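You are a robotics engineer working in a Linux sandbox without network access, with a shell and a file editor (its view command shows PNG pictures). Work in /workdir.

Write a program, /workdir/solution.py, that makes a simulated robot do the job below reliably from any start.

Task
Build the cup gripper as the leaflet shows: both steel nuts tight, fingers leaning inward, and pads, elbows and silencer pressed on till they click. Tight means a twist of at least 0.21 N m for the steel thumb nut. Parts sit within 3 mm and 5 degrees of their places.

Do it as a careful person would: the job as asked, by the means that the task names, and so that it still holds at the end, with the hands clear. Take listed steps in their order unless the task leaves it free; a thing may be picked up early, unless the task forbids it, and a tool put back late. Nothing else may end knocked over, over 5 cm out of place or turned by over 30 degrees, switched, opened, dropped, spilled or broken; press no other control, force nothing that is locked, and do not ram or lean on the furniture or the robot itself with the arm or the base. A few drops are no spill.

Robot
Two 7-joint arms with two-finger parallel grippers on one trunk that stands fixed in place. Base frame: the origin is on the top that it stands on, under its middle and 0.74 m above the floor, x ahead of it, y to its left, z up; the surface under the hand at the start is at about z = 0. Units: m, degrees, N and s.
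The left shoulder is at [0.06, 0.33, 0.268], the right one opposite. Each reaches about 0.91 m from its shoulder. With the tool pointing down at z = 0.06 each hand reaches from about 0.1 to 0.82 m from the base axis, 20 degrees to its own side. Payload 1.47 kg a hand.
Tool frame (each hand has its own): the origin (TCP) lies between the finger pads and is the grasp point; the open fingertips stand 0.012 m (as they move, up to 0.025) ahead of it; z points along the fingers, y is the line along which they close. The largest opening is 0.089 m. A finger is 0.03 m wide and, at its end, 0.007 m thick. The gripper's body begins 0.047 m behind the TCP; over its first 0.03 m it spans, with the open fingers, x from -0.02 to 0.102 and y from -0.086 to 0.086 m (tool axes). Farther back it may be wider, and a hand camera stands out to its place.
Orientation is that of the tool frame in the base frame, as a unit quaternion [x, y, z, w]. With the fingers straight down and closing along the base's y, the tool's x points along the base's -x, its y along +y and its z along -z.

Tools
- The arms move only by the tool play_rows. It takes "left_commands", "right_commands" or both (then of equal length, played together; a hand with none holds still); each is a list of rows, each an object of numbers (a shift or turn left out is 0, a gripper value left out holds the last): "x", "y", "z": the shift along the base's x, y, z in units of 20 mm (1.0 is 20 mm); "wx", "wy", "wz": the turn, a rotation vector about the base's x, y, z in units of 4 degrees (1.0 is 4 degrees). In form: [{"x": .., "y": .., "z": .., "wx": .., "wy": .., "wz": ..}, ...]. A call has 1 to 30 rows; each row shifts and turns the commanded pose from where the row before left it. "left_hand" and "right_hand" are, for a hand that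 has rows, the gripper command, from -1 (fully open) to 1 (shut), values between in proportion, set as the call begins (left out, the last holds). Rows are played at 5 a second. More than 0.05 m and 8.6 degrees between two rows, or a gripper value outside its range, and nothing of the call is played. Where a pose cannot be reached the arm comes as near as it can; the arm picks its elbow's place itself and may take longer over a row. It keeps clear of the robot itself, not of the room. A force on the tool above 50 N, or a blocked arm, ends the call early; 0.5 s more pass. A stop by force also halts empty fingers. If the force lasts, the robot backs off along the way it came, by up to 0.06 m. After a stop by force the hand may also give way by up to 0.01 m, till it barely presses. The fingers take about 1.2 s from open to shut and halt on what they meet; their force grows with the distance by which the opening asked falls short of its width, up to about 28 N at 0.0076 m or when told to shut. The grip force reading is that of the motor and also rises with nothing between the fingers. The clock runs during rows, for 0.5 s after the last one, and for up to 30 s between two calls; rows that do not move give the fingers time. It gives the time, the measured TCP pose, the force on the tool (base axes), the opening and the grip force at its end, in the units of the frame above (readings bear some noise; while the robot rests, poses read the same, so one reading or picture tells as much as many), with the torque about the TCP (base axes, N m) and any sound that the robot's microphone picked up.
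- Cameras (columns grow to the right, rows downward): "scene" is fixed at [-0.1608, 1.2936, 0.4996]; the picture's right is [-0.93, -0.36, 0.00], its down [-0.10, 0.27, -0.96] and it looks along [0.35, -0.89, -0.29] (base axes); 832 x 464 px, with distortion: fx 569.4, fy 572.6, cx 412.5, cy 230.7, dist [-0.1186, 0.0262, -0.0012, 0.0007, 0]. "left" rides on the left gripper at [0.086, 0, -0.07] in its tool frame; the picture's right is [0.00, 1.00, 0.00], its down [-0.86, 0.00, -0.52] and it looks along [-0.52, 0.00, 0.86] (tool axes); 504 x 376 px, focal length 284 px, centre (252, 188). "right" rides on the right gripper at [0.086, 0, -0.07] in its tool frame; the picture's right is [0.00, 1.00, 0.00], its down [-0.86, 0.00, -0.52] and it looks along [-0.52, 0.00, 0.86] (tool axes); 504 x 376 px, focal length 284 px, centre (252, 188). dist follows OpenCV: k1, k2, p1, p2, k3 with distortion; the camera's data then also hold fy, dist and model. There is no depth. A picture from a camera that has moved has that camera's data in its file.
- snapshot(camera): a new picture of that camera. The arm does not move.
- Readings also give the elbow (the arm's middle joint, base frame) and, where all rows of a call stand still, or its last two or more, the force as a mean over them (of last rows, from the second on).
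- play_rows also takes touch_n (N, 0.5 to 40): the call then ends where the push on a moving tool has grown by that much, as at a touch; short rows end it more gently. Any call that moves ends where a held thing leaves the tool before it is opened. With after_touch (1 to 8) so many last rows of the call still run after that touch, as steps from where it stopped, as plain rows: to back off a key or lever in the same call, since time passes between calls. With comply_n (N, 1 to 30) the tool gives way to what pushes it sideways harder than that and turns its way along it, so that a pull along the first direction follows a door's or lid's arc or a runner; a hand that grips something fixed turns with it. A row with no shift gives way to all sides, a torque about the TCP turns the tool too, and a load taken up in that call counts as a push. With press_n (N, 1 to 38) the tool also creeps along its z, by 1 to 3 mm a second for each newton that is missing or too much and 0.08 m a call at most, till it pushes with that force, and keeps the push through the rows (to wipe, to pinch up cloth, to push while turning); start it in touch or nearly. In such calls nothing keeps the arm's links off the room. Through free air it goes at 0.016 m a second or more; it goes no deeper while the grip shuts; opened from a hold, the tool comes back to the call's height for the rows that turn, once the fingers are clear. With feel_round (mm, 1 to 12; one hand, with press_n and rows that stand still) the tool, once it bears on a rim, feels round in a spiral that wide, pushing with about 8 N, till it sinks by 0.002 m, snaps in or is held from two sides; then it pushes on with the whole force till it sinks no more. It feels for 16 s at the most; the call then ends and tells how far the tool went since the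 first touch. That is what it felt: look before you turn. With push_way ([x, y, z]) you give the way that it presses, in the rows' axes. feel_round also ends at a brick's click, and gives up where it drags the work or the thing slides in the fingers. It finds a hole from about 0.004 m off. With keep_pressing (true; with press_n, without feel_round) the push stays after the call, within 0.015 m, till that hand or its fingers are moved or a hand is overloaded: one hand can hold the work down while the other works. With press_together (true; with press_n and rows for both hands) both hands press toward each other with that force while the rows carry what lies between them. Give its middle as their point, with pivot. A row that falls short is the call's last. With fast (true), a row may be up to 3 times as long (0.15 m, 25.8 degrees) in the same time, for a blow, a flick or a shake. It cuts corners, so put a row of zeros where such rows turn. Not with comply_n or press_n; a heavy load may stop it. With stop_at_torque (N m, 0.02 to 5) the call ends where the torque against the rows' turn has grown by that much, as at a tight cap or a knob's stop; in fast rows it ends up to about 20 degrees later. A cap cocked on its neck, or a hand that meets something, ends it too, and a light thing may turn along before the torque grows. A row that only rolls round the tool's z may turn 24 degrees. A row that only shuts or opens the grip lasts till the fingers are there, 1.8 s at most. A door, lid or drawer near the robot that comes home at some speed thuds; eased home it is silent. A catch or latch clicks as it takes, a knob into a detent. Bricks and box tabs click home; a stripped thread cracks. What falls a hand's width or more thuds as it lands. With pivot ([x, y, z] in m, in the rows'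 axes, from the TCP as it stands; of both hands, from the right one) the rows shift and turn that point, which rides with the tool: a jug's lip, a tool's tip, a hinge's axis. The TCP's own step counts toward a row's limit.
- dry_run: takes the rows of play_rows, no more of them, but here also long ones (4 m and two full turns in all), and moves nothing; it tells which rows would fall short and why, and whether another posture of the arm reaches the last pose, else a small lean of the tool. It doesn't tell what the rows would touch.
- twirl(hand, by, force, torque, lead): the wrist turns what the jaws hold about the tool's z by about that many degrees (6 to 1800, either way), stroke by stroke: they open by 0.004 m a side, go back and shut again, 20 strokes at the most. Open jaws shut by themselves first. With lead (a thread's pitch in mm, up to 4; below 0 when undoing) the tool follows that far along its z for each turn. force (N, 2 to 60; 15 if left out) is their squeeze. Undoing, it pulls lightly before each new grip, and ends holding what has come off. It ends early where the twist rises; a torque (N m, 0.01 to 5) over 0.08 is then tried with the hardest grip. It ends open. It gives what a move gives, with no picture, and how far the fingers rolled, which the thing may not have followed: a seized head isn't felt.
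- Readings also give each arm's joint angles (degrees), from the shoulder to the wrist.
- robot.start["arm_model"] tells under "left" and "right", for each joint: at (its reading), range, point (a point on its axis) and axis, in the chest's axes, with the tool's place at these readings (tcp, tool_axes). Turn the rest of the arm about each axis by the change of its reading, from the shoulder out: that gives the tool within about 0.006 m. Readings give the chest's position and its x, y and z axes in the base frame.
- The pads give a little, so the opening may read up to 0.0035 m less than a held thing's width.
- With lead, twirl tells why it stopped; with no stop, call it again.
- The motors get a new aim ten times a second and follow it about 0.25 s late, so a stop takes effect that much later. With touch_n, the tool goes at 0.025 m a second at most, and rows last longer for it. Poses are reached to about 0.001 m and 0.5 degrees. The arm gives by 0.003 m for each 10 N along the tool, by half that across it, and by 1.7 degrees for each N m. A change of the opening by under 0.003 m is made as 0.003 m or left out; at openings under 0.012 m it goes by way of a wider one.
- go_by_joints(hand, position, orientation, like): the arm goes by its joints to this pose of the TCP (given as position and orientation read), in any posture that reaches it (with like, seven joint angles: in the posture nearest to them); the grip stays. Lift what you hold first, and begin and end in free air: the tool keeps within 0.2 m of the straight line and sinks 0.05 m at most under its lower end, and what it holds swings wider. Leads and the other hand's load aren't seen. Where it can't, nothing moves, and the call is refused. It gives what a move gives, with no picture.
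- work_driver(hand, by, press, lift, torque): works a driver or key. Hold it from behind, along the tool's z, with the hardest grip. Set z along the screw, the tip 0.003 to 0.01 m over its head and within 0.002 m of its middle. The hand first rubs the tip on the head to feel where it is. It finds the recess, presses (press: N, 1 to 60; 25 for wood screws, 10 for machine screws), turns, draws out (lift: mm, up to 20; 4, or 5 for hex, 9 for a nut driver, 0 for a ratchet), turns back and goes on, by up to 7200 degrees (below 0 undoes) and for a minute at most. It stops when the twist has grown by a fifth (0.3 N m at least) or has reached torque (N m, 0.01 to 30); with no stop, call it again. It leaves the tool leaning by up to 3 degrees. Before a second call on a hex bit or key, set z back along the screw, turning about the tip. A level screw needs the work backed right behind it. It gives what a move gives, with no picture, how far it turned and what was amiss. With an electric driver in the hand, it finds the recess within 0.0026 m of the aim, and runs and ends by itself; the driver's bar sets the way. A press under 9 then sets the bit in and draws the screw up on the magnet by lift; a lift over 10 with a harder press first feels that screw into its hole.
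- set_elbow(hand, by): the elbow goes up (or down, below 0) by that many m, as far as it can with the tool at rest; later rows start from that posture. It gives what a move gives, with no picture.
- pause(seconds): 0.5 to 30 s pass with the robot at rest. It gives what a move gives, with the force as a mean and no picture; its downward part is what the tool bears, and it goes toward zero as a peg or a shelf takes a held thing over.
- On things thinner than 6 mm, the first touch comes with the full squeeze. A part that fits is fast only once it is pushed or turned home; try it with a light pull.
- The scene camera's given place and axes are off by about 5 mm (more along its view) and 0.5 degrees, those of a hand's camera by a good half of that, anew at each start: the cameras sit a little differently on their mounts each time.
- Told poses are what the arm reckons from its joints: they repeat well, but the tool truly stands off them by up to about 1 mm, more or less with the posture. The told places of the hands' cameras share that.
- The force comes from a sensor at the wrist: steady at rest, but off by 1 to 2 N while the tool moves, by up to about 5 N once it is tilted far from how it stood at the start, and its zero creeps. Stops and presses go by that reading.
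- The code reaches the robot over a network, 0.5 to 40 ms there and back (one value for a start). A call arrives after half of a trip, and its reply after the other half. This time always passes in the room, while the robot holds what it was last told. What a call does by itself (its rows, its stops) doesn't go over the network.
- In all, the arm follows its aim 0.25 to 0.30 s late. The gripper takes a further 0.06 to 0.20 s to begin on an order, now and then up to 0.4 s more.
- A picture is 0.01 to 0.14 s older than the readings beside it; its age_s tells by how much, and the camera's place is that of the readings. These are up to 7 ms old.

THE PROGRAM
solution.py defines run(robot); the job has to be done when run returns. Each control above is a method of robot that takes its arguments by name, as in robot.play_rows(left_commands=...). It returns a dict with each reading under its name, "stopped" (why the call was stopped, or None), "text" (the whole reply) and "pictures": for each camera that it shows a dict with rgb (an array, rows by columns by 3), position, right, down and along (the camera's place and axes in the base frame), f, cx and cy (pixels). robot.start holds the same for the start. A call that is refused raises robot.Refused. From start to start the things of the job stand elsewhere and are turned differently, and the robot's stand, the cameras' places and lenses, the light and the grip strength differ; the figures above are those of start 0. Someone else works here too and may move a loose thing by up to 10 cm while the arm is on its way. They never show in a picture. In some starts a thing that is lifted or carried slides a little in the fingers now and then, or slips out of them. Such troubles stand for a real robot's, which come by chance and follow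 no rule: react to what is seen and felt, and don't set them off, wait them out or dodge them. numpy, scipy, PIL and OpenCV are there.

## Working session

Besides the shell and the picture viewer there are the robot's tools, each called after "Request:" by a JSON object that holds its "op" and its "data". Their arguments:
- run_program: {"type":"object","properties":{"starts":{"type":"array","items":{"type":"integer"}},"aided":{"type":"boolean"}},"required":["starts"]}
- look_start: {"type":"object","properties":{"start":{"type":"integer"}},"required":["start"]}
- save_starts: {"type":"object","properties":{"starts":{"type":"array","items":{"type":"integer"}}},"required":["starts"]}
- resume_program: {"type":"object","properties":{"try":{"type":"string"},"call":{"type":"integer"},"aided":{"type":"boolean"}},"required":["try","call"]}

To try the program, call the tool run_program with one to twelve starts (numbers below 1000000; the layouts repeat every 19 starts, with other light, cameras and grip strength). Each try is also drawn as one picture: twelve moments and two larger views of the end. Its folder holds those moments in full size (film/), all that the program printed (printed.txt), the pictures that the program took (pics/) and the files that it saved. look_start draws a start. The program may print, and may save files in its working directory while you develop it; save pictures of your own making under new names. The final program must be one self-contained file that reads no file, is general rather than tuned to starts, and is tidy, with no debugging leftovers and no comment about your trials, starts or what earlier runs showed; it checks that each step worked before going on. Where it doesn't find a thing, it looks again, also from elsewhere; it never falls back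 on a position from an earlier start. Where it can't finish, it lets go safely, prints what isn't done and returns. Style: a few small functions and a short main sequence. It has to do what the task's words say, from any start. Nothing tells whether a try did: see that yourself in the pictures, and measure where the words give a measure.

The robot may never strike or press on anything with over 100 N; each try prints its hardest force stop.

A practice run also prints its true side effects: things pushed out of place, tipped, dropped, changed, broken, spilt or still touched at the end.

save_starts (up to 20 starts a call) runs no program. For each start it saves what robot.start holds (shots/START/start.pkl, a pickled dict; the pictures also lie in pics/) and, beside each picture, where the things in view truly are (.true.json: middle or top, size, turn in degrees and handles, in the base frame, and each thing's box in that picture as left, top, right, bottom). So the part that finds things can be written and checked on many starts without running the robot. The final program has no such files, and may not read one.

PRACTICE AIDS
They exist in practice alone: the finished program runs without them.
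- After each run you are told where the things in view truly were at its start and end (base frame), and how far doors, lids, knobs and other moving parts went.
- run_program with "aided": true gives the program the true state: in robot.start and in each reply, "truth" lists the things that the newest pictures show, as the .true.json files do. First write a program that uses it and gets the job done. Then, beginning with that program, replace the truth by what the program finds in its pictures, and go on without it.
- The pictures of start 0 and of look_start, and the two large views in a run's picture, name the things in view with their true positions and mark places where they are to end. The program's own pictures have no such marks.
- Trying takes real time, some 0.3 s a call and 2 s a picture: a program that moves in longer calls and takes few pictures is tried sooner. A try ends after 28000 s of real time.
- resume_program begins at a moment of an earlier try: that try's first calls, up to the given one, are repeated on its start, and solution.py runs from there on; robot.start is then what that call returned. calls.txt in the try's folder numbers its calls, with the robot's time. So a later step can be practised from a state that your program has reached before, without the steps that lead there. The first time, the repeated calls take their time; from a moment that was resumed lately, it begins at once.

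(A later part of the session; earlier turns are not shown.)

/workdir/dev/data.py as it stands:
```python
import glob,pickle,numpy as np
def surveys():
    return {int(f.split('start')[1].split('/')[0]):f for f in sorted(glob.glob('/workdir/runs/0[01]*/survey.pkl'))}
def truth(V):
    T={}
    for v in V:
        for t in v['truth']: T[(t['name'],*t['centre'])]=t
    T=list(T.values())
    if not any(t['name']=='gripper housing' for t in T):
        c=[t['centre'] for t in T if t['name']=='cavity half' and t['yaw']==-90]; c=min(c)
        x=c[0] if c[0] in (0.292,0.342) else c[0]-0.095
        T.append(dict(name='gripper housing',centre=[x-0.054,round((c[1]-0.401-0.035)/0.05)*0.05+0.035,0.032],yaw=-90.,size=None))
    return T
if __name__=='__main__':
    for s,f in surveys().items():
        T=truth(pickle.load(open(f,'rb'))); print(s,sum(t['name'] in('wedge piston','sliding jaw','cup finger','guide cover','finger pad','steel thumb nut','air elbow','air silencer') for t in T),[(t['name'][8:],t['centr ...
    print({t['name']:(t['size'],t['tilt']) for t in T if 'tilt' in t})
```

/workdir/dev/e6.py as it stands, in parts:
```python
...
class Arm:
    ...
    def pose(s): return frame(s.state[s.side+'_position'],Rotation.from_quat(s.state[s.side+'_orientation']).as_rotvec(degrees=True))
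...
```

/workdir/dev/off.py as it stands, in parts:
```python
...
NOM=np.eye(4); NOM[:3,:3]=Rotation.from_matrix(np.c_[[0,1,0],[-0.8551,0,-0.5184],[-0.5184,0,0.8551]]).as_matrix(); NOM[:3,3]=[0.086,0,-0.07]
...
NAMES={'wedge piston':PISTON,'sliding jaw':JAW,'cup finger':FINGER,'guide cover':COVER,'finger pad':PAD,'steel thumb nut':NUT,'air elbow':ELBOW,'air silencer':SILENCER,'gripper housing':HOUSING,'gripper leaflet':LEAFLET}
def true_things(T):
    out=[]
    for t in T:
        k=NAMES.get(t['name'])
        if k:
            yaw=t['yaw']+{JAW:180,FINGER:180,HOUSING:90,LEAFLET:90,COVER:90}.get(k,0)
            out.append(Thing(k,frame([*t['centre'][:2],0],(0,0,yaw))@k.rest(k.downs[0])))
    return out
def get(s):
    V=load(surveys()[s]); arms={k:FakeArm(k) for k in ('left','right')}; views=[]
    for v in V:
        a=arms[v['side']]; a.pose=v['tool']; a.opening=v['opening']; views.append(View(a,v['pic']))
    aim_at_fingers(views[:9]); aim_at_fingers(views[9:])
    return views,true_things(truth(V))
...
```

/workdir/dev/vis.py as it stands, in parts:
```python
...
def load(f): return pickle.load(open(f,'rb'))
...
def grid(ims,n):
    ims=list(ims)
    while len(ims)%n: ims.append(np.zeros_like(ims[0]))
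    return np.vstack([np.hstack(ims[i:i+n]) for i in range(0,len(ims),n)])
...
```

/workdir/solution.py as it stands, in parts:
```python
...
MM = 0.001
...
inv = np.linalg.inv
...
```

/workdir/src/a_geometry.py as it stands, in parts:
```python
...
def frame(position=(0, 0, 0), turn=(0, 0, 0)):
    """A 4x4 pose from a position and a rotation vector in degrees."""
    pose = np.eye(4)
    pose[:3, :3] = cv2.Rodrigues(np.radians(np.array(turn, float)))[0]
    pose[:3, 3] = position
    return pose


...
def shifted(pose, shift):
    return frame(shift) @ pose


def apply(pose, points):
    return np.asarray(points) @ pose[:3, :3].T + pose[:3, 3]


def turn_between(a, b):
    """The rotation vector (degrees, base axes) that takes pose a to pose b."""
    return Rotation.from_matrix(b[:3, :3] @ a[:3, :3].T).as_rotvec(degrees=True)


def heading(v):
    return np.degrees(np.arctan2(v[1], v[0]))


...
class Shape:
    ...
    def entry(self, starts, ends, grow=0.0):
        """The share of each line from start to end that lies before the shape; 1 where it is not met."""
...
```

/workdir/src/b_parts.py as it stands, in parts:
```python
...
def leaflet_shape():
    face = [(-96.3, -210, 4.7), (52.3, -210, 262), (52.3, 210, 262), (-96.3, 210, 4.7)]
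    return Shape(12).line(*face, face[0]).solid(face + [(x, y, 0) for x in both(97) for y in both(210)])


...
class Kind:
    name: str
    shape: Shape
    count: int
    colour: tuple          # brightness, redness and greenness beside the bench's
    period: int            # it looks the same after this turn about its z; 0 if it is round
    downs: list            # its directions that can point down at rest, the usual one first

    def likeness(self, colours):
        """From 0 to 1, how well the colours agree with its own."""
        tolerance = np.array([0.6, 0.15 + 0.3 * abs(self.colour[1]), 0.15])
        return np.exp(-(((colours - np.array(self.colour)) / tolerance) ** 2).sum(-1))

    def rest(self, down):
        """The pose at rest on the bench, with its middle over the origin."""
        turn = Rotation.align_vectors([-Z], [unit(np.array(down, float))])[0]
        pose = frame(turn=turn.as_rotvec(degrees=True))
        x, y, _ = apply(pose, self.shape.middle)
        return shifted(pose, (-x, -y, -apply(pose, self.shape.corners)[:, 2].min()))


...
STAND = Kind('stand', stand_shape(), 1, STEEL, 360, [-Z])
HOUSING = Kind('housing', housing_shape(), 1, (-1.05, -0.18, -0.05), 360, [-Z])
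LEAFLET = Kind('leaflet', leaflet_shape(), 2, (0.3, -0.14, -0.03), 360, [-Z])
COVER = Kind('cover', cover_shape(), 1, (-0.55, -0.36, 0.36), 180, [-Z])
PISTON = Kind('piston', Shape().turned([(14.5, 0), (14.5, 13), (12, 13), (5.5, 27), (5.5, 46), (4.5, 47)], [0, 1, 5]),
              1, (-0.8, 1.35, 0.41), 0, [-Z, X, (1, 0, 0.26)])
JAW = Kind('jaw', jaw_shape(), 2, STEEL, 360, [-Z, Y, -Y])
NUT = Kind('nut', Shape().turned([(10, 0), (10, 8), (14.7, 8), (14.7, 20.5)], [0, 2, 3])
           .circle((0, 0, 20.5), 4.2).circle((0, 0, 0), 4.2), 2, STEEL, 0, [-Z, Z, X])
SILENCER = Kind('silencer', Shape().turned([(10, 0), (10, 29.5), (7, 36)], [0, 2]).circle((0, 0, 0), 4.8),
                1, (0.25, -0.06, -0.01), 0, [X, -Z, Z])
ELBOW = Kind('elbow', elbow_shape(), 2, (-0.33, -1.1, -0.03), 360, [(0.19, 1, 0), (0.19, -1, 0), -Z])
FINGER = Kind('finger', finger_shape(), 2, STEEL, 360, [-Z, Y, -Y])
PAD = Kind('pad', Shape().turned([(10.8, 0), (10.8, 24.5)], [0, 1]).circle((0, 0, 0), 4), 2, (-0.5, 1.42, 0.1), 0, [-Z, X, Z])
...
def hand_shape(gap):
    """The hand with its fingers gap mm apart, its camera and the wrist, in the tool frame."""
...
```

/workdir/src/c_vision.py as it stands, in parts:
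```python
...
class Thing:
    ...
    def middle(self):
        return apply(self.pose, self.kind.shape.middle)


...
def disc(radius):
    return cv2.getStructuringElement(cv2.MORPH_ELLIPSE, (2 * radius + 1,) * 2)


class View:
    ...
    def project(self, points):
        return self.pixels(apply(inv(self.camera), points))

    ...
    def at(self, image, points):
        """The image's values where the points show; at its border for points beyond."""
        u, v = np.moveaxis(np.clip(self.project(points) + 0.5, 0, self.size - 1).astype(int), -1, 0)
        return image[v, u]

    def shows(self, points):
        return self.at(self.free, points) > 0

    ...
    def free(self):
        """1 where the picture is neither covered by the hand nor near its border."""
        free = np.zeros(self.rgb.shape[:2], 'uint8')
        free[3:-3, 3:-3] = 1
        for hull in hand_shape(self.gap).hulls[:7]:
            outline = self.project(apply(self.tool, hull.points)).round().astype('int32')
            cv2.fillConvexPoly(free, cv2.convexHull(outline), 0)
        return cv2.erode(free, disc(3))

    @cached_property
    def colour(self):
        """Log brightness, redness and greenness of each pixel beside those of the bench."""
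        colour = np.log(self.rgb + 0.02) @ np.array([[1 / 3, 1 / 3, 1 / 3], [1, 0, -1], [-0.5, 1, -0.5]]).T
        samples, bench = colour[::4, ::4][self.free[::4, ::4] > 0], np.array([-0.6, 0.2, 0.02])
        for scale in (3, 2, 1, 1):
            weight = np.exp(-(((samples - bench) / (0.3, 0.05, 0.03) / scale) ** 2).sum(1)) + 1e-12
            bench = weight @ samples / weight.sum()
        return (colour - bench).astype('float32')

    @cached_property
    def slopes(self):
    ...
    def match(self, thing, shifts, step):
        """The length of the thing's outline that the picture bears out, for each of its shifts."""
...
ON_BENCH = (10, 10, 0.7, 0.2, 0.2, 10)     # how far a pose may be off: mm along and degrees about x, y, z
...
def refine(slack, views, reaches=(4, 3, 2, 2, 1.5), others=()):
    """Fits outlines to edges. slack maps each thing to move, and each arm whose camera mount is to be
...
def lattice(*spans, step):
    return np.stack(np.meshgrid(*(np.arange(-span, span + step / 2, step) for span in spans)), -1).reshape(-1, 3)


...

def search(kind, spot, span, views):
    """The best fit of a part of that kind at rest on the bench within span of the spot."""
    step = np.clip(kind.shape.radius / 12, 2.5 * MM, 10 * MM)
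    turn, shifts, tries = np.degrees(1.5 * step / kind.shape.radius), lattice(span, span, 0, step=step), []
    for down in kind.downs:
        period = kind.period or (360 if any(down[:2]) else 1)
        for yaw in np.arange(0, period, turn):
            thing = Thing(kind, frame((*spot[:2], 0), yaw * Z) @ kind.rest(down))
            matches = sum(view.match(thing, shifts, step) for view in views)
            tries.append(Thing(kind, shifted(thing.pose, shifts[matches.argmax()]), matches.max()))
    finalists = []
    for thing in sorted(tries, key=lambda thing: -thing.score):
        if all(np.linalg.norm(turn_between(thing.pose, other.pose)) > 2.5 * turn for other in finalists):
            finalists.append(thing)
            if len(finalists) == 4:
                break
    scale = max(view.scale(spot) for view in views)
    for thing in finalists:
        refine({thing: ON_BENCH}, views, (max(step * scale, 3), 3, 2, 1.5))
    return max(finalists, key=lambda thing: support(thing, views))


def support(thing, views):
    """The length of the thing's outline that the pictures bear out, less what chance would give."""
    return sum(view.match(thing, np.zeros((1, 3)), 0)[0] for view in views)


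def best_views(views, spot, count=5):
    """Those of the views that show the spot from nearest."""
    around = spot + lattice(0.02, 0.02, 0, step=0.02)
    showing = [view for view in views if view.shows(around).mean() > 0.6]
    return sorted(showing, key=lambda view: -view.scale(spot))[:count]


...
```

```bash
cd /workdir && cat > dev/t13.py <<'EOF'
from off import *
D=sum((load(f) for f in sorted(glob.glob('/tmp/det*.pkl'))),[])
K={k.name:k for k in NAMES.values()}
for name in K:
    ok=[d for d in D if d['kind']==name and d['ok']]; bad=[d for d in D if d['kind']==name and not d['ok']]
    q=lambda v:np.quantile(v,[0,.1,.5,1])
    print(name,len(ok),'score',q([d['score'] for d in ok]),'sup',q([d['sup'] for d in ok]),'n',max(d['n'] for d in ok),'nv',min(d['nv'] for d in ok),'tone',np.median([d['tone'] for d in ok],0),np.std([d['tone'] for d in ok],0),'like',min(K[name].likeness(d['tone']) for d in ok).round(2))
    lo=min(d['score'] for d in ok)*0.75
    oks=[(d['s'],d['at']) for d in D if d['ok']]
    for d in sorted(bad,key=lambda d:-d['score'])[:9]:
        if d['score']>lo: print('    ',d['s'],'n',d['n'],'nv',d['nv'],f"{d['score']:.2f} sup {d['sup']:.0f}",d['at'],d['tone'],K[name].likeness(d['tone']).round(2),'DUP' if any(s==d['s'] and np.linalg.norm(a-d['at'])<0.02 for s,a in oks) else '')
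EOF
python dev/t13.py
```

```text
piston 19 score [0.37 0.45 0.5  0.6 ] sup [101.95 106.52 115.92 135.29] n 0 nv 4 tone [-0.79  1.31  0.38] [0.07 0.08 0.04] like 0.59
     2 n 1 nv 2 0.35 sup 87 [0.35 0.78 0.02] [-0.71  1.1   0.33] 0.59 
     2 n 2 nv 1 0.33 sup 100 [0.27 0.78 0.02] [-0.45  1.08  0.3 ] 0.35 
jaw 38 score [0.44 0.45 0.53 0.61] sup [114.74 162.54 201.71 275.98] n 9 nv 2 tone [-0.05 -0.15 -0.03] [0.16 0.01 0.  ] like 0.45
     20 n 7 nv 5 0.56 sup 185 [0.22 0.32 0.02] [-0.15 -0.15 -0.04] 0.85 DUP
     27 n 8 nv 5 0.52 sup 210 [ 0.21 -0.29  0.02] [-0.03 -0.16 -0.03] 0.78 DUP
     27 n 19 nv 2 0.33 sup 135 [0.34 0.82 0.01] [ 0.17 -0.02 -0.  ] 0.72 
finger 38 score [0.38 0.44 0.52 0.64] sup [ 55.22  70.86  93.51 159.67] n 11 nv 3 tone [-0.17 -0.05 -0.02] [0.09 0.04 0.01] like 0.74
     37 n 9 nv 2 0.41 sup 55 [ 0.52 -0.75  0.04] [ 0.28 -0.11 -0.02] 0.65 
     27 n 13 nv 4 0.34 sup 92 [0.37 0.71 0.01] [ 0.15 -0.02 -0.  ] 0.72 
     34 n 18 nv 1 0.32 sup 85 [0.29 0.88 0.04] [-0.07 -0.02 -0.  ] 0.86 
cover 19 score [0.33 0.52 0.65 0.83] sup [553.37 653.91 752.15 844.38] n 0 nv 5 tone [-0.51 -0.35  0.34] [0.06 0.01 0.01] like 0.87
pad 38 score [0.3  0.36 0.47 0.66] sup [ 69.31  76.55  87.22 108.07] n 1 nv 3 tone [-0.42  1.38  0.1 ] [0.08 0.05 0.02] like 0.89
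     32 n 2 nv 2 0.62 sup 53 [0.36 0.83 0.01] [-0.29  0.77  0.23] 0.11 
     29 n 2 nv 2 0.58 sup 51 [0.36 0.83 0.01] [-0.31  0.78  0.22] 0.14 
     23 n 2 nv 1 0.57 sup 50 [0.41 0.8  0.01] [-0.75  1.14  0.13] 0.64 
     0 n 3 nv 1 0.37 sup 24 [0.55 0.74 0.01] [-0.47  0.69  0.15] 0.18 
     25 n 3 nv 4 0.34 sup 26 [0.36 0.68 0.01] [-0.66  0.68  0.02] 0.13 
     22 n 2 nv 3 0.33 sup 23 [0.48 0.68 0.01] [-0.39  0.75  0.18] 0.19 
     24 n 3 nv 4 0.32 sup 30 [0.39 0.67 0.01] [ 0.21 -0.02 -0.  ] 0.0 
     30 n 3 nv 3 0.32 sup 26 [0.48 0.69 0.01] [-0.33  0.71  0.17] 0.17 
     35 n 2 nv 3 0.31 sup 20 [0.48 0.69 0.01] [-0.39  0.73  0.18] 0.17 
nut 37 score [0.36 0.4  0.46 0.56] sup [ 66.84  81.31  93.67 111.66] n 8 nv 4 tone [-0.04 -0.07 -0.02] [0.19 0.03 0.01] like 0.44
     2 n 19 nv 3 0.60 sup 113 [0.35 0.78 0.01] [-0.72  1.19  0.36] 0.0 
     2 n 9 nv 5 0.33 sup 39 [0.28 0.31 0.01] [ 0.14 -0.19 -0.04] 0.57 
     33 n 9 nv 4 0.32 sup 53 [0.28 0.51 0.01] [-0.4  -0.19 -0.04] 0.51 
     2 n 11 nv 5 0.32 sup 47 [0.28 0.39 0.01] [-0.35 -0.19 -0.04] 0.57 
     29 n 17 nv 2 0.31 sup 37 [0.23 0.61 0.01] [-0.1  -0.19 -0.04] 0.64 
     26 n 13 nv 4 0.30 sup 51 [0.28 0.51 0.01] [-0.33 -0.2  -0.04] 0.52 
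     31 n 8 nv 2 0.29 sup 61 [0.68 0.05 0.01] [ 0.01 -0.1  -0.02] 0.95 
     34 n 17 nv 3 0.29 sup 68 [0.28 0.74 0.01] [-0.55 -0.2  -0.04] 0.35 
     0 n 3 nv 3 0.28 sup 39 [0.25 0.68 0.01] [-0.24 -0.12 -0.02] 0.9 
elbow 38 score [0.36 0.39 0.46 0.59] sup [59.02 62.78 71.37 81.96] n 5 nv 5 tone [-0.29 -1.12 -0.03] [0.08 0.06 0.01] like 0.83
     22 n 9 nv 1 0.61 sup 45 [ 0.22 -0.77  0.01] [-0.21 -0.97 -0.12] 0.61 
     26 n 6 nv 2 0.60 sup 56 [ 0.37 -0.82  0.01] [-1.14 -1.23 -0.01] 0.15 
     30 n 7 nv 2 0.60 sup 48 [ 0.22 -0.72  0.01] [-0.22 -0.99 -0.1 ] 0.71 
     33 n 4 nv 2 0.56 sup 53 [ 0.37 -0.82  0.01] [-1.17 -1.24 -0.02] 0.13 
     32 n 8 nv 2 0.56 sup 45 [ 0.21 -0.72  0.01] [-0.31 -0.89 -0.1 ] 0.65 
     25 n 6 nv 3 0.56 sup 44 [ 0.21 -0.67  0.01] [-0.38 -0.97 -0.11] 0.67 
     27 n 7 nv 2 0.55 sup 36 [ 0.21 -0.62  0.01] [-0.41 -0.98 -0.12] 0.63 
     29 n 7 nv 2 0.55 sup 39 [ 0.22 -0.72  0.01] [-0.25 -0.9  -0.11] 0.6 
     26 n 4 nv 1 0.53 sup 65 [ 0.26 -0.87  0.01] [-0.3  -1.02 -0.12] 0.7 
silencer 19 score [0.46 0.46 0.57 0.71] sup [64.03 70.22 77.38 88.98] n 7 nv 4 tone [ 0.34 -0.06 -0.01] [0.08 0.02 0.  ] like 0.87
     35 n 17 nv 1 0.45 sup 9 [-0.13 -0.05  0.01] [-0.73 -0.21 -0.03] 0.03 
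     27 n 15 nv 1 0.39 sup 10 [-0.13 -0.05  0.01] [-0.65 -0.22 -0.03] 0.04 
     33 n 12 nv 2 0.36 sup 30 [-0.08  0.06  0.01] [-0.41 -0.18 -0.04] 0.17 
     20 n 12 nv 2 0.36 sup 37 [-0.08 -0.05  0.01] [-0.41 -0.2  -0.04] 0.15 
     30 n 17 nv 2 0.35 sup 44 [-0.13 -0.05  0.01] [-0.52 -0.21 -0.04] 0.08 
     23 n 12 nv 2 0.34 sup 32 [-0.08  0.06  0.01] [-0.34 -0.2  -0.04] 0.18 
housing 19 score [0.44 0.47 0.59 0.69] sup [ 737.7   786.14  927.18 1038.21] n 0 nv 5 tone [-1.06 -0.17 -0.05] [0.07 0.01 0.  ] like 0.94
leaflet 12 score [0.38 0.49 0.91 0.96] sup [187.42 274.9  386.09 479.03] n 0 nv 1 tone [ 0.22 -0.09 -0.03] [0.1  0.01 0.  ] like 0.84
     2 n 2 nv 2 0.98 sup 55 [ 0.16 -0.51  0.13] [ 0.08 -0.01 -0.  ] 0.54 
     2 n 1 nv 2 0.96 sup 314 [0.61 0.39 0.13] [ 0.01 -0.07 -0.02] 0.69 
     27 n 2 nv 3 0.59 sup 76 [ 0.41 -0.66  0.13] [-0.4  -0.19 -0.01] 0.24 
     23 n 4 nv 1 0.49 sup 175 [ 0.19 -0.79  0.13] [-0.2  -0.12  0.11] 0.2 
     0 n 4 nv 3 0.38 sup 160 [ 0.45 -0.64  0.13] [-0.3  -0.2   0.11] 0.15 
     0 n 2 nv 1 0.37 sup -24 [ 0.   -0.17  0.13] [ 0.06 -0.05 -0.01] 0.67 
     2 n 4 nv 2 0.36 sup 62 [0.36 0.71 0.13] [-0.36  0.    0.  ] 0.16 
     31 n 3 nv 1 0.34 sup -12 [ 0.23 -0.71  0.13] [-0.19 -0.22  0.09] 0.22 
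     32 n 2 nv 1 0.31 sup 174 [ 0.23 -0.72  0.13] [-0.19 -0.23  0.09] 0.22 
```

```bash
cd /workdir && cat > dev/t14.py <<'EOF'
from off import *
for s in [0,31,37,24,26,34,36]:
    T=true_things(truth(load(surveys()[s]))); L=[t for t in T if t.kind is LEAFLET][0]
    D=[d for d in load(f'/tmp/det{s}.pkl') if d['kind']=='leaflet']
    print(s,L.middle,heading(L.pose[:3,0]).round(),[(d['at'].round(3).tolist(),heading(d['pose'][:3,0]).round().item(),round(d['score'].item(),2),d['nv']) for d in D[:2]])
for s in surveys():
    T=true_things(truth(load(surveys()[s]))); print(s,[(t.kind.name,*t.middle[:2].round(3).tolist(),heading(t.pose[:3,0]).round().item()) for t in T if t.kind in(LEAFLET,HOUSING)])
T=true_things(truth(load(surveys()[31]))); print([t.middle for t in T if t.kind is NUT]); print([(d['kind'],d['n'],d['at'],round(d['score'],2)) for d in load('/tmp/det31.pkl') if d['kind'] in('nut','jaw','finger','silencer')])
EOF
python dev/t14.py
```

```text
0 [0.59 0.12 0.13] 1.0 [([0.003, -0.171, 0.131], 0.0, 0.37, 1), ([0.197, -0.517, 0.131], -91.0, 0.23, 2)]
31 [ 0.61 -0.05  0.13] 0.0 [([0.023, -0.009, 0.131], 0.0, 0.23, 1), ([0.234, -0.713, 0.131], -90.0, 0.34, 1)]
37 [0.59 0.1  0.13] 3.0 [([0.352, -0.148, 0.131], -176.0, 0.08, 5), ([0.413, 0.698, 0.131], -180.0, 0.26, 2)]
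24 [0.61 0.   0.13] 1.0 [([0.417, 0.639, 0.131], -1.0, 0.14, 3), ([0.06, -0.023, 0.131], 0.0, 0.21, 4)]
26 [ 0.61 -0.14  0.13] 3.0 [([0.265, -0.817, 0.131], -91.0, 0.27, 1)]
34 [0.61 0.07 0.13] 5.0 [([0.417, 0.731, 0.131], 178.0, 0.2, 1), ([0.06, -0.039, 0.131], 1.0, 0.2, 4)]
36 [0.61 0.01 0.13] 2.0 [([0.291, -0.221, 0.131], -172.0, 0.16, 5), ([0.031, 0.135, 0.131], -17.0, 0.09, 2)]
0 [('leaflet', 0.592, 0.116, 1.0), ('housing', 0.288, 0.185, 0.0)]
2 [('leaflet', 0.59, -0.452, -2.0), ('housing', 0.288, -0.315, 0.0)]
20 [('leaflet', 0.586, 0.154, 3.0), ('housing', 0.288, 0.135, 0.0)]
22 [('housing', 0.238, 0.035, 0.0), ('leaflet', 0.563, -0.131, 2.0)]
23 [('leaflet', 0.624, 0.15, 0.0), ('housing', 0.288, 0.185, 0.0)]
24 [('leaflet', 0.61, 0.003, 1.0), ('housing', 0.288, 0.085, 0.0)]
25 [('leaflet', 0.57, 0.124, 3.0), ('housing', 0.238, 0.085, 0.0)]
26 [('housing', 0.288, -0.115, 0.0), ('leaflet', 0.614, -0.143, 3.0)]
27 [('leaflet', 0.563, 0.024, -1.0), ('housing', 0.238, 0.135, 0.0)]
28 [('housing', 0.238, 0.035, 0.0), ('leaflet', 0.565, -0.091, 3.0)]
29 [('leaflet', 0.565, -0.022, 0.0), ('housing', 0.238, -0.015, 0.0)]
30 [('leaflet', 0.57, -0.019, -2.0), ('housing', 0.238, 0.035, 0.0)]
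31 [('housing', 0.288, -0.015, 0.0), ('leaflet', 0.611, -0.054, 0.0)]
32 [('leaflet', 0.526, -0.032, -5.0), ('housing', 0.238, -0.015, 0.0)]
33 [('housing', 0.288, -0.115, 0.0), ('leaflet', 0.621, -0.194, -1.0)]
34 [('leaflet', 0.608, 0.066, 5.0), ('housing', 0.288, 0.035, 0.0)]
35 [('leaflet', 0.565, 0.035, 0.0), ('housing', 0.238, 0.035, 0.0)]
36 [('leaflet', 0.613, 0.01, 2.0), ('housing', 0.288, -0.015, 0.0)]
37 [('leaflet', 0.586, 0.096, 3.0), ('housing', 0.288, 0.035, 0.0)]
[array([ 0.36, -0.34,  0.01]), array([ 0.47, -0.09,  0.01])]
[('nut', 0, array([ 0.36, -0.34,  0.01]), np.float64(0.55)), ('jaw', 1, array([ 0.27, -0.23,  0.02]), np.float64(0.61)), ('silencer', 2, array([0.25, 0.48, 0.02]), np.float64(0.23)), ('silencer', 3, array([0.12, 0.16, 0.01]), np.float64(0.52)), ('finger', 4, array([0.37, 0.11, 0.04]), np.float64(0.54)), ('jaw', 5, array([ 0.14, -0.08,  0.02]), np.float64(0.56)), ('silencer', 7, array([0.32, 0.46, 0.01]), np.float64(0.2)), ('nut', 8, array([0.68, 0.05, 0.01]), np.float64(0.29)), ('silencer', 9, array([0.44, 0.46, 0.01]), np.float64(0.21)), ('finger', 10, array([ 0.19, -0.23,  0.04]), np.float64(0.62)), ('nut', 11, array([0.28, 0.61, 0.01]), np.float64(0.27)), ('finger', 12, array([ 0.66, -0.21,  0.01]), np.float64(0.24)), ('silencer', 13, array([0.34, 0.39, 0.01]), np.float64(0.13)), ('nut', 14, array([0.36, 0.39, 0.01]), np.float64(0.22)), ('jaw', 15, array([0.43, 0.83, 0.02]), np.float64(0.26)), ('silencer', 16, array([-0.08,  0.06,  0.01]), np.float64(0.32)), ('nut', 17, array([0.43, 0.38, 0.01]), np.float64(0.22)), ('finger', 18, array([ 0.73, -0.47,  0.01]), np.float64(0.19)), ('jaw', 19, array([0.67, 0.15, 0.02]), np.float64(0.19))]
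```

```bash
cd /workdir && python - <<'EOF'
s=open('src/c_vision.py').read()
a=s.index('def search(kind'); b=s.index('def support(')
s=s[:a]+'''def search(kind, spot, span, views):
    """The best fit of a thing of that kind at rest on the bench within span of the spot."""
    step = np.clip(kind.shape.radius / 12, 2.5 * MM, 10 * MM)
    turn, shifts, tries = np.degrees(1.5 * step / kind.shape.radius), lattice(span, span, 0, step=step), []
    for down in kind.downs:
        sweep = kind.sweep or (360 if any(down[:2]) else 1)
        for yaw in np.arange(-sweep / 2, sweep / 2, turn):
            thing = Thing(kind, frame((*spot[:2], 0), yaw * Z) @ kind.rest(down))
            matches = sum(view.match(thing, shifts, step) for view in views)
            tries.append(Thing(kind, shifted(thing.pose, shifts[matches.argmax()]), matches.max()))
    finalists = []
    for thing in sorted(tries, key=lambda thing: -thing.score):
        if len(finalists) < 4 and all(np.linalg.norm(turn_between(thing.pose, other.pose)) > 2.5 * turn
                                      for other in finalists):
            finalists.append(thing)
    for thing in finalists:
        scale = max(view.scale(thing.middle) for view in views)
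        refine({thing: ON_BENCH}, views, (max(step * scale, 3), 3, 2, 1.5))
    return max(finalists, key=lambda thing: support(thing, views))


'''+s[b:]
a=s.index('def best_views(')
s=s[:a]+'''def credit(thing, views):
    """How well the pictures bear the thing out in outline and colour: 0.25 or more where it is there."""
    shape = thing.kind.shape
    points = apply(thing.pose, (shape.cloud + shape.middle) / 2)
    colours = np.concatenate([view.at(view.colour, points)[view.shows(points)] for view in views])
    if len(colours) < len(points) / 2:
        return 0
    return thing.score * min(1, 2 * thing.kind.likeness(np.median(colours, axis=0)))


def best_views(views, spot, count=5):
    """Those of the views that show the spot from nearest."""
    around = spot + lattice(0.02, 0.02, 0, step=0.02)
    showing = [view for view in views if view.shows(around).mean() > 0.6]
    return sorted(showing, key=lambda view: -view.scale(spot))[:count]


def blur(image, sigma):
    return cv2.GaussianBlur(image.astype('float32'), (0, 0), sigma)


# ---------------------------------------------------------------- the bench from above

CELL = 2 * MM
CELLS = np.moveaxis(np.mgrid[-100:426, -500:500, :1], 0, -1)[:, :, 0] * CELL
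COARSE = CELLS[::2, ::2]


def cell_of(points):
    index = ((points[..., :2] - CELLS[0, 0, :2]) / CELL + 0.5).astype(int)
    return np.clip(index[..., 0], 0, CELLS.shape[0] - 1), np.clip(index[..., 1], 0, CELLS.shape[1] - 1)


def heights(things):
    """How high the things stand over each cell."""
    tops = np.zeros(CELLS.shape[:2], 'float32')
    for thing in things:
        if thing.drawn is None or not np.array_equal(thing.drawn[0], thing.pose):
            i, j = cell_of(apply(thing.pose, thing.kind.shape.corners))
            patch = np.s_[i.min():i.max() + 1, j.min():j.max() + 1]
            floor, back = CELLS[patch].reshape(-1, 3), inv(thing.pose)
            top = 1 - thing.kind.shape.entry(apply(back, floor + Z), apply(back, floor))
            thing.drawn = thing.pose, patch, top.reshape(tops[patch].shape)
        _, patch, top = thing.drawn
        tops[patch] = np.maximum(tops[patch], top)
    return tops


def agreed(views, images, points, share):
    """For each point, the value that this share of the pictures showing it stay under; 0 if under two do."""
    stack = np.array([np.where(view.shows(points), view.at(image, points), np.inf) for view, image in zip(views, images)])
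    count = np.isfinite(stack).sum(0)
    rank = ((count - 0.5) * share).astype(int)
    return np.where(count >= 2, np.take_along_axis(np.sort(stack, axis=0), rank[None], 0)[0], 0)


class Plan:
    """What a set of pictures shows on the bench: where it is not bare, and in which colours."""

    def __init__(self, views):
        self.views, self.edges = views, [blur(np.max(view.ridges, 0), 4) for view in views]
        self.busy = np.minimum(agreed(views, self.edges, COARSE + 0.012 * Z, 0.3) / 0.1, 1) ** 2
        self.colour = np.dstack([agreed(views, [view.colour[..., i] for view in views], COARSE + 0.012 * Z, 0.5)
                                 for i in range(3)])

    def unexplained(self, known, margin):
        return self.busy * (cv2.dilate(heights(known), disc(round(margin / CELL)))[::2, ::2] == 0)

    def spots(self, kind, known):
        """Where a thing of that kind may be, with how likely each place is; patches far larger than it are not."""
        alike, size = self.unexplained(known, 0.012) * kind.likeness(self.colour), kind.shape.radius / (2 * CELL)
        if kind.shape.radius > 0.1:
            level = blur(kind.likeness(self.colour) * cv2.dilate(self.unexplained(known, 0.012), disc(8)), size / 3)
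        else:
            _, labels, stats, _ = cv2.connectedComponentsWithStats((alike > 0.15).astype('uint8'))
            area = cv2.dilate(np.where(labels, stats[labels, cv2.CC_STAT_AREA], 0).astype('float32'), disc(4))
            level = blur(alike, 3) / (1 + (area / (12 * size ** 2)) ** 2)
        peaks = (level == cv2.dilate(level, disc(round(size / 2) + 4))) & (level > 0.015)
        order = np.argsort(-level[peaks])
        return list(zip(COARSE[peaks][order] + 0.012 * Z, level[peaks][order]))

    def clutter(self, known):
        """How high the things stand that are not known."""
        edges = [np.where(view.covered(known), np.inf, image) for view, image in zip(self.views, self.edges)]
        alive = (self.unexplained(known, 0.02) > 0.5) & (agreed(self.views, edges, COARSE + 0.012 * Z, 0.3) > 0.07)
        tops = np.zeros(alive.shape, 'float32')
        for z in (0.03, 0.05, 0.075, 0.1, 0.13, 0.17, 0.28):
            tops[alive] = z
            near = cv2.dilate(alive.astype('uint8'), disc(1)) > 0
            alive[near] = agreed(self.views, edges, COARSE[near] + z * Z, 0.2) > 0.07
        tops = cv2.morphologyEx(tops, cv2.MORPH_CLOSE, disc(5))
        return np.kron(tops, np.ones((2, 2), 'float32'))
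'''
s=s.replace('''        free = np.zeros(self.rgb.shape[:2], 'uint8')
        free[3:-3, 3:-3] = 1
        for hull in hand_shape(self.gap).hulls[:7]:
            outline = self.project(apply(self.tool, hull.points)).round().astype('int32')
            cv2.fillConvexPoly(free, cv2.convexHull(outline), 0)
        return cv2.erode(free, disc(3))
''','''        free = np.zeros(self.rgb.shape[:2], 'uint8')
        free[3:-3, 3:-3] = 1
        for hull in hand_shape(self.gap).hulls[:7]:
            self.fill(free, apply(self.tool, hull.points), 0)
        return cv2.erode(free, disc(3))

    def fill(self, mask, corners, value):
        if (apply(inv(self.camera), corners)[:, 2] > 0).any():
            cv2.fillConvexPoly(mask, cv2.convexHull(self.project(corners).round().astype('int32')), value)

    def covered(self, things):
        """Which pixels show one of the things, or lie close beside one."""
        mask = np.zeros_like(self.free)
        for thing in things:
            for hull in thing.kind.shape.hulls:
                self.fill(mask, apply(thing.pose, hull.points), 1)
        return cv2.dilate(mask, disc(9)) > 0
''')
open('src/c_vision.py','w').write(s)
s=open('src/b_parts.py').read()
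s=s.replace("period: int            # it looks the same after this turn about its z; 0 if it is round","sweep: int             # the range of turns about its z that has to be searched; 0 if it is round")
s=s.replace("LEAFLET = Kind('leaflet', leaflet_shape(), 2, (0.3, -0.14, -0.03), 360, [-Z])","LEAFLET = Kind('leaflet', leaflet_shape(), 2, (0.2, -0.09, -0.03), 30, [-Z])")
open('src/b_parts.py','w').write(s)
EOF
cat > dev/t12.py <<'EOF'
from off import *
for s in list(surveys())[int(sys.argv[1])::2]:
    t0=time.time(); V,T=get(s); plan=Plan(V); known=[Thing(STAND,np.eye(4))]; out=[]
    for ks in ([HOUSING],[COVER],[LEAFLET],[PISTON],[PAD],[ELBOW],[NUT,SILENCER,JAW,FINGER]):
        F=[]; t1=time.time()
        if ks[0] is LEAFLET:
            for y in (-0.45,0,0.45):
                spot=np.array([0.6,y,0.1]); vs=[v for v in V if v.scale(spot)>450]
                F.append((search(LEAFLET,spot,0.24,vs),1,vs))
            print('leaflet',time.time()-t1)
        else:
          for spot,level in plan.spots(ks[0],known)[:2*sum(k.count for k in ks)+2]:
            vs=best_views(V,spot)
            if vs:
                fits=[search(k,spot,max(0.015,k.shape.radius/3),vs) for k in ks]
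                F.append((max(fits,key=lambda t:support(t,vs)),level,vs))
        for n,(f,level,vs) in enumerate(F):
            m=[t for t in T if t.kind is f.kind and np.linalg.norm((t.middle-f.middle)[:2])<0.006]
            sup=support(f,vs)/len(vs)*1000
            if m: T.remove(m[0]); known.append(f)
            out.append(dict(s=s,kind=f.kind.name,n=n,ok=bool(m),score=f.score,credit=credit(f,vs),level=level,sup=sup,nv=len(vs),at=f.middle,pose=f.pose))
        if ks[0] is COVER:
            sl=(0.3,0.3,0.3,0.4,0.4,0.4)
            refine({known[1]:ON_BENCH,known[2]:ON_BENCH,V[0].arm:sl,V[9].arm:sl},V)
    pickle.dump(out,open(f'/tmp/det{s}.pkl','wb'))
    cv2.imwrite(f'/tmp/cl{s}.png',cv2.applyColorMap((np.maximum(plan.clutter(known),heights(known))*1500).clip(0,255).astype('uint8'),cv2.COLORMAP_JET)[::-1,::-1])
    print(s,f'{time.time()-t0:.0f}s MISSED',[t.kind.name for t in T],flush=True)
EOF
cat > dev/t13.py <<'EOF'
from off import *
D=sum((load(f) for f in sorted(glob.glob('/tmp/det*.pkl'))),[])
K={k.name:k for k in NAMES.values()}
for name in K:
    ok=[d for d in D if d['kind']==name and d['ok']]; bad=[d for d in D if d['kind']==name and not d['ok']]
    q=lambda k:np.quantile([d[k] for d in ok],[0,.5,1])
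    print(name,len(ok),'credit',q('credit'),'level',q('level'),'sup',q('sup'),'n',max(d['n'] for d in ok),'nv',min(d['nv'] for d in ok))
    oks=[(d['s'],d['at']) for d in D if d['ok']]
    for d in sorted([d for d in bad if not any(s==d['s'] and np.linalg.norm(a-d['at'])<0.02 for s,a in oks)],key=lambda d:-d['credit'])[:6]:
        if d['credit']>0.25: print('    ',d['s'],'n',d['n'],'nv',d['nv'],f"{d['credit']:.2f} level {d['level']:.2f} sup {d['sup']:.0f}",d['at'])
EOF
export OMP_NUM_THREADS=1 OPENBLAS_NUM_THREADS=1
(python dev/t12.py 0 > /tmp/o0.txt 2>&1 &  python dev/t12.py 1 > /tmp/o1.txt 2>&1; wait); cat /tmp/o0.txt /tmp/o1.txt | tr '\n' ' '; python dev/t13.py
```

```text
Traceback (most recent call last):   File "/workdir/dev/t12.py", line 24, in <module>     refine({known[1]:ON_BENCH,known[2]:ON_BENCH,V[0].arm:sl,V[9].arm:sl},V)                               ~~~~~^^^ IndexError: list index out of range leaflet 2.9722414016723633 2 43s MISSED [] leaflet 3.167083263397217 22 44s MISSED [] leaflet 3.1299400329589844 24 45s MISSED ['jaw'] leaflet 3.4503002166748047 26 47s MISSED ['jaw', 'finger'] leaflet 3.3781778812408447 28 46s MISSED [] leaflet 3.294867992401123 30 44s MISSED ['jaw'] leaflet 3.214364528656006 32 47s MISSED [] leaflet 3.4671778678894043 34 50s MISSED [] leaflet 3.335529327392578 36 52s MISSED [] Traceback (most recent call last):
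  File "/workdir/dev/t13.py", line 7, in <module>
    print(name,len(ok),'credit',q('credit'),'level',q('level'),'sup',q('sup'),'n',max(d['n'] for d in ok),'nv',min(d['nv'] for d in ok))
                                ~^^^^^^^^^^
  File "/workdir/dev/t13.py", line 6, in <lambda>
    q=lambda k:np.quantile([d[k] for d in ok],[0,.5,1])
                            ~^^^
KeyError: 'credit'
```

```bash
cd /workdir && cat > dev/t15.py <<'EOF'
from off import *
for s in list(surveys())[int(sys.argv[1])::2]:
    V,T=get(s); plan=Plan(V); known=[Thing(STAND,np.eye(4))]; row=''
    for ks in ([HOUSING],[COVER],[LEAFLET],[PISTON],[PAD],[ELBOW],[JAW,NUT,SILENCER,FINGER]):
        sp=plan.spots(ks[0],known); tt=[t for t in T if t.kind in ks]
        if ks[0] is not LEAFLET:
            row+=f' {ks[0].name[:3]}:'
            for t in tt:
                d=np.array([np.linalg.norm((p-t.middle)[:2]) for p,l in sp]); i=np.flatnonzero(d<max(0.02,t.kind.shape.radius/2.5)); 
                row+=f' {i[0]}({d[i[0]]*1000:.0f})' if len(i) else f' NONE({d.min()*1000:.0f})'
        known+=tt
    print(s,row,flush=True)
EOF
export OMP_NUM_THREADS=1 OPENBLAS_NUM_THREADS=1
(python dev/t15.py 0 > /tmp/o0.txt 2>&1 &  python dev/t15.py 1 > /tmp/o1.txt 2>&1; wait); cat /tmp/o0.txt /tmp/o1.txt
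```

```text
0  hou: 0(9) cov: 0(4) pis: 0(2) pad: 0(2) 2(2) elb: 6(6) 0(5) jaw: 8(6) 0(13) 7(4) 3(2) 1(3) 5(3) 6(10)
20  hou: 0(8) cov: 0(5) pis: 0(3) pad: 0(2) 1(3) elb: 1(5) 0(5) jaw: 4(15) 7(2) 0(7) 10(9) 3(1) 2(1) 5(4)
23  hou: 0(6) cov: 0(4) pis: 0(2) pad: 0(2) 2(4) elb: 1(4) 0(4) jaw: 4(5) 5(3) 8(0) 0(2) 3(2) 7(4) 6(14)
25  hou: 0(8) cov: 0(2) pis: 0(2) pad: 0(2) 1(4) elb: 0(4) 1(4) jaw: 1(13) 6(1) 0(4) 5(3) 2(3) 3(2) 7(3)
27  hou: 0(6) cov: 0(3) pis: 0(1) pad: 1(4) 0(2) elb: 1(5) 0(7) jaw: 0(6) 13(14) 3(17) 8(11) 6(4) 1(3) 2(1)
29  hou: 0(5) cov: 0(7) pis: 0(2) pad: 1(1) 0(1) elb: 2(4) 4(4) jaw: 2(12) 9(10) 0(6) 8(7) 3(2) 1(4) 4(0)
31  hou: 0(8) cov: 0(11) pis: 0(1) pad: 0(1) 1(3) elb: 2(4) 1(4) jaw: 4(15) 3(4) 0(5) 9(9) 1(4) 2(2) 6(3)
33  hou: 0(4) cov: 0(4) pis: 0(0) pad: 1(2) 0(1) elb: 0(4) 1(6) jaw: 0(7) 8(6) 1(5) 5(2) 3(0) 2(2) 4(5)
35  hou: 0(6) cov: 0(2) pis: 0(2) pad: 1(1) 0(1) elb: 1(4) 0(4) jaw: 4(16) 6(1) 1(13) 12(5) 2(4) 0(6) 3(4)
37  hou: 0(4) cov: 0(5) pis: 0(1) pad: 1(3) 0(2) elb: 1(4) 3(4) jaw: 2(15) 6(7) 0(6) 10(3) 1(2) 3(1) 5(3)
2  hou: 0(5) cov: 0(4) pis: 0(3) pad: 1(6) 0(2) elb: 1(3) 0(5) jaw: 0(1) 5(11) 4(15) 6(13) 3(2) 2(1) 7(6)
22  hou: 0(2) cov: 0(12) pis: 0(2) pad: 1(3) 0(1) elb: 1(6) 3(4) jaw: 2(18) 6(8) 0(8) 5(4) 1(2) 3(4) 4(3)
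24  hou: 0(9) cov: 0(14) pis: 0(2) pad: 1(0) 0(2) elb: 1(4) 0(5) jaw: 0(9) 6(3) 1(8) 7(3) 5(3) 3(2) 9(1)
26  hou: 0(4) cov: 0(4) pis: 0(3) pad: 0(3) 1(2) elb: 0(3) 1(4) jaw: 1(13) 3(4) 6(6) 9(9) 0(3) 2(2) 5(4)
28  hou: 0(8) cov: 0(4) pis: 0(1) pad: 0(1) 1(3) elb: 1(4) 0(5) jaw: 0(10) 8(2) 1(13) 6(4) 2(2) 3(2) 4(1)
30  hou: 0(2) cov: 0(13) pis: 0(1) pad: 0(1) 1(2) elb: 0(6) 1(4) jaw: 6(12) 5(9) 2(8) 9(14) 1(3) 0(3) 4(1)
32  hou: 0(8) cov: 0(4) pis: 0(2) pad: 1(3) 0(1) elb: 5(4) 1(3) jaw: 2(19) 14(11) 3(5) 4(6) 1(3) 0(0) 5(2)
34  hou: 0(4) cov: 0(2) pis: 0(2) pad: 1(3) 0(3) elb: 2(4) 1(3) jaw: 0(4) 9(6) 1(11) 8(6) 5(4) 2(1) 4(2)
36  hou: 0(4) cov: 0(7) pis: 0(4) pad: 0(2) 1(6) elb: 1(6) 2(4) jaw: 1(11) 7(6) 0(5) 9(4) 2(1) 6(3) 4(1)
```

```bash
cd /workdir && sed -i 's|step = np.clip(kind.shape.radius / 12, 2.5 \* MM, 10 \* MM)|step = np.clip(kind.shape.radius / 24, 2.5 * MM, 10 * MM)|; s|refine({thing: ON_BENCH}, views, (max(step \* scale, 3), 3, 2, 1.5))|refine({thing: ON_BENCH}, views, np.geomspace(max(1.5 * step * scale, 3), 1.5, 5))|' src/c_vision.py && sed -i 's/\[NUT,SILENCER,JAW,FINGER\]/[JAW,NUT,SILENCER,FINGER]/; s/max(0.015,k.shape.radius\/3)/0.0225/; s/+2\]:/+4]:/' dev/t12.py && rm /tmp/det*.pkl
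export OMP_NUM_THREADS=1 OPENBLAS_NUM_THREADS=1
(python dev/t12.py 0 > /tmp/o0.txt 2>&1 &  python dev/t12.py 1 > /tmp/o1.txt 2>&1; wait); cat /tmp/o0.txt /tmp/o1.txt | grep -v ^leaflet | tr '\n' ' '; python dev/t13.py
```

```text
Still running in the background as job /tmp/bash_jobs.1000/76774e79fee8 (pid 2616).
```

```bash
cat /tmp/o0.txt /tmp/o1.txt | grep -v ^leaflet; cat /tmp/bash_jobs.1000/76774e79fee8/stdout
```

```text
0 136s MISSED []
20 126s MISSED ['leaflet']
23 140s MISSED []
25 127s MISSED []
27 123s MISSED []
29 164s MISSED []
2 151s MISSED []
22 124s MISSED []
24 141s MISSED []
26 145s MISSED []
28 134s MISSED []
30 172s MISSED []
```

```bash
cat /tmp/bash_jobs.1000/76774e79fee8/stdout; cd /workdir; python - <<'EOF'
import sys; sys.path.insert(0,'dev')
from off import *
for d in load('/tmp/det20.pkl'):
    if d['kind']=='leaflet': print(d['at'],d['score'],d['credit'],d['sup'],heading(d['pose'][:3,0]))
ims=[cv2.resize(cv2.imread(f'/tmp/cl{s}.png'),(750,394),interpolation=cv2.INTER_AREA) for s in (0,2,24,27,30,32)]
cv2.imwrite('m1.png',grid(ims,2))
for s in (0,2,5,9):
    st=load(f'shots/{s}/start.pkl'); p=st['pictures']['left']; T=frame(st['left_position'],Rotation.from_quat(st['left_orientation']).as_rotvec(degrees=True))
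    C=np.eye(4); C[:3]=np.c_[p['right'],p['down'],p['along'],p['position']]; print((inv(T)@C)[:3,3]*1000,turn_between(NOM,inv(T)@C), st['chest position'])
print(st['arm_model']['left'], st.keys())
EOF
```

```text
0 136s MISSED [] 20 126s MISSED ['leaflet'] 23 140s MISSED [] 25 127s MISSED [] 27 123s MISSED [] 29 164s MISSED [] 31 208s MISSED [] 33 160s MISSED [] 35 127s MISSED [] 37 139s MISSED [] 2 151s MISSED [] 22 124s MISSED [] 24 141s MISSED [] 26 145s MISSED [] 28 134s MISSED [] 30 172s MISSED [] 32 188s MISSED [] 34 146s MISSED [] 36 152s MISSED [] piston 19 credit [0.37 0.5  0.6 ] level [0.24 0.29 0.35] sup [ 95.42 115.04 135.23] n 0 nv 5
     2 n 1 nv 2 0.35 level 0.26 sup 90 [0.35 0.78 0.02]
jaw 38 credit [0.45 0.54 0.63] level [0.51 0.69 0.8 ] sup [115.6  207.36 276.62] n 6 nv 2
     37 n 17 nv 2 0.37 level 0.30 sup 92 [0.52 0.76 0.02]
     27 n 11 nv 2 0.35 level 0.46 sup 126 [0.34 0.81 0.01]
     29 n 11 nv 4 0.34 level 0.41 sup 77 [0.34 0.68 0.01]
     25 n 12 nv 2 0.34 level 0.40 sup 147 [0.34 0.82 0.01]
     32 n 11 nv 4 0.32 level 0.42 sup 73 [0.34 0.7  0.02]
     28 n 13 nv 4 0.32 level 0.38 sup 81 [0.34 0.68 0.01]
finger 38 credit [0.33 0.52 0.63] level [0.38 0.51 0.64] sup [ 55.08  94.57 143.77] n 14 nv 3
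     37 n 9 nv 2 0.41 level 0.42 sup 56 [ 0.52 -0.75  0.04]
     23 n 2 nv 3 0.40 level 0.67 sup 86 [0.53 0.72 0.01]
     28 n 15 nv 3 0.36 level 0.36 sup 75 [0.24 0.6  0.01]
     24 n 14 nv 2 0.36 level 0.44 sup 123 [0.53 0.69 0.01]
     35 n 13 nv 3 0.34 level 0.37 sup 72 [0.24 0.6  0.01]
     27 n 7 nv 4 0.34 level 0.52 sup 92 [0.37 0.71 0.01]
cover 19 credit [0.52 0.72 0.84] level [0.38 0.4  0.4 ] sup [608.54 752.63 849.63] n 0 nv 5
pad 38 credit [0.31 0.48 0.66] level [0.16 0.26 0.33] sup [ 69.49  87.44 107.43] n 2 nv 3
     23 n 1 nv 1 0.60 level 0.20 sup 50 [0.41 0.8  0.01]
     0 n 1 nv 2 0.26 level 0.24 sup 48 [0.41 0.81 0.01]
nut 38 credit [0.36 0.46 0.56] level [0.39 0.66 0.73] sup [ 67.08  93.5  111.59] n 7 nv 4
     22 n 14 nv 1 0.40 level 0.31 sup 73 [0.18 0.83 0.01]
     2 n 11 nv 5 0.33 level 0.34 sup 39 [0.28 0.31 0.01]
     33 n 14 nv 4 0.32 level 0.33 sup 52 [0.28 0.51 0.01]
     26 n 14 nv 4 0.31 level 0.32 sup 51 [0.28 0.51 0.01]
     0 n 4 nv 3 0.27 level 0.63 sup 38 [0.25 0.68 0.01]
     31 n 12 nv 5 0.27 level 0.38 sup 41 [0.28 0.61 0.01]
elbow 38 credit [0.34 0.46 0.6 ] level [0.26 0.3  0.34] sup [58.44 70.35 83.63] n 6 nv 5
     30 n 3 nv 2 0.61 level 0.30 sup 48 [ 0.22 -0.72  0.01]
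     25 n 2 nv 2 0.56 level 0.28 sup 46 [ 0.21 -0.72  0.01]
     22 n 6 nv 2 0.55 level 0.25 sup 39 [ 0.22 -0.72  0.01]
     32 n 4 nv 2 0.54 level 0.27 sup 45 [ 0.21 -0.72  0.01]
     29 n 5 nv 2 0.53 level 0.27 sup 39 [ 0.22 -0.72  0.01]
     26 n 5 nv 2 0.52 level 0.14 sup 64 [ 0.26 -0.87  0.01]
silencer 19 credit [0.46 0.56 0.71] level [0.54 0.59 0.63] sup [63.3  79.35 89.07] n 9 nv 4
     28 n 14 nv 2 0.34 level 0.38 sup 35 [ 0.7  -0.16  0.01]
     29 n 16 nv 2 0.33 level 0.30 sup 23 [ 0.67 -0.17  0.01]
     30 n 13 nv 2 0.27 level 0.44 sup 27 [ 0.47 -0.75  0.01]
housing 19 credit [0.53 0.64 0.7 ] level [0.62 0.64 0.68] sup [ 748.94  937.02 1040.96] n 0 nv 5
leaflet 18 credit [0.78 0.87 0.9 ] level [1. 1. 1.] sup [184.8  258.55 300.85] n 1 nv 9
     26 n 2 nv 9 0.89 level 1.00 sup 199 [0.6  0.59 0.13]
     33 n 2 nv 9 0.87 level 1.00 sup 197 [0.61 0.59 0.13]
     29 n 2 nv 9 0.79 level 1.00 sup 167 [0.56 0.69 0.13]
     32 n 2 nv 9 0.77 level 1.00 sup 154 [0.56 0.69 0.13]
     20 n 1 nv 16 0.71 level 1.00 sup 189 [0.59 0.14 0.13]
     26 n 0 nv 9 0.58 level 1.00 sup 149 [ 0.62 -0.23  0.13]
[ 0.83 -0.52  0.13] 0.8764102333418887 0 29.61171736656128 0.009526125469174283
[0.59 0.14 0.13] 0.7148227145608069 0.7148227145608069 189.00780501517107 3.379066819783262
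[0.58 0.22 0.13] 0.5075000570261039 0.5075000570261039 119.27025599439833 3.354364298157409
[ 86.4  -0.3 -70. ] [-0.01  0.   -0.07] [0.0001, 0.0, 0.268]
[ 86.24   0.   -69.93] [-0.05  0.03 -0.05] [0.0002, 0.0, 0.2681]
[ 86.4    0.37 -70.3 ] [ 0.03  0.12 -0.  ] [-0.0002, -0.0001, 0.2681]
[ 86.     0.07 -69.8 ] [-0.05  0.12  0.1 ] [-0.0001, -0.0, 0.2681]
{'at': [39.52, -12.88, -13.67, 122.75, -3.2, 69.77, -152.66], 'range': [[-175.0, 175.0], [-116.0, 118.0], [-175.0, 175.0], [-3.0, 181.0], [-175.0, 175.0], [-95.0, 178.0], [-175.0, 175.0]], 'point': [[0.06, 0.33, 0.0], [0.06, 0.33, 0.0], [0.0096, 0.3716, 0.2857], [0.0559, 0.3495, 0.297], [0.3673, 0.1937, 0.2514], [0.3673, 0.1937, 0.2514], [0.4348, 0.1588, 0.1545]], 'axis': [[0.0, 0.0, -1.0], [0.6363, 0.7714, 0.0], [0.172, -0.1419, -0.9748], [0.4406, 0.8962, -0.0527], [-0.8341, 0.4303, 0.3452], [0.4584, 0.8887, -0.0002], [-0.0005, 0.0005, 1.0]], 'slides': [False, False, False, False, False, False, False], 'tcp': [0.4349, 0.1588, 0.0047], 'tool_axes': [[-1.0, -0.001, -0.0005], [-0.001, 1.0, -0.0005], [0.0005, -0.0005, -1.0]]} dict_keys(['stopped', 'text', 'time_s', 'left_position', 'left_orientation', 'left_wrist_force', 'left_moment', 'left_opening', 'left_grip_force', 'left_joint angles', 'left_elbow', 'right_position', 'right_orientation', 'right_wrist_force', 'right_moment', 'right_opening', 'right_grip_force', 'right_joint angles', 'right_elbow', 'chest position', 'chest axes', 'pictures', 'arm_model'])
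```

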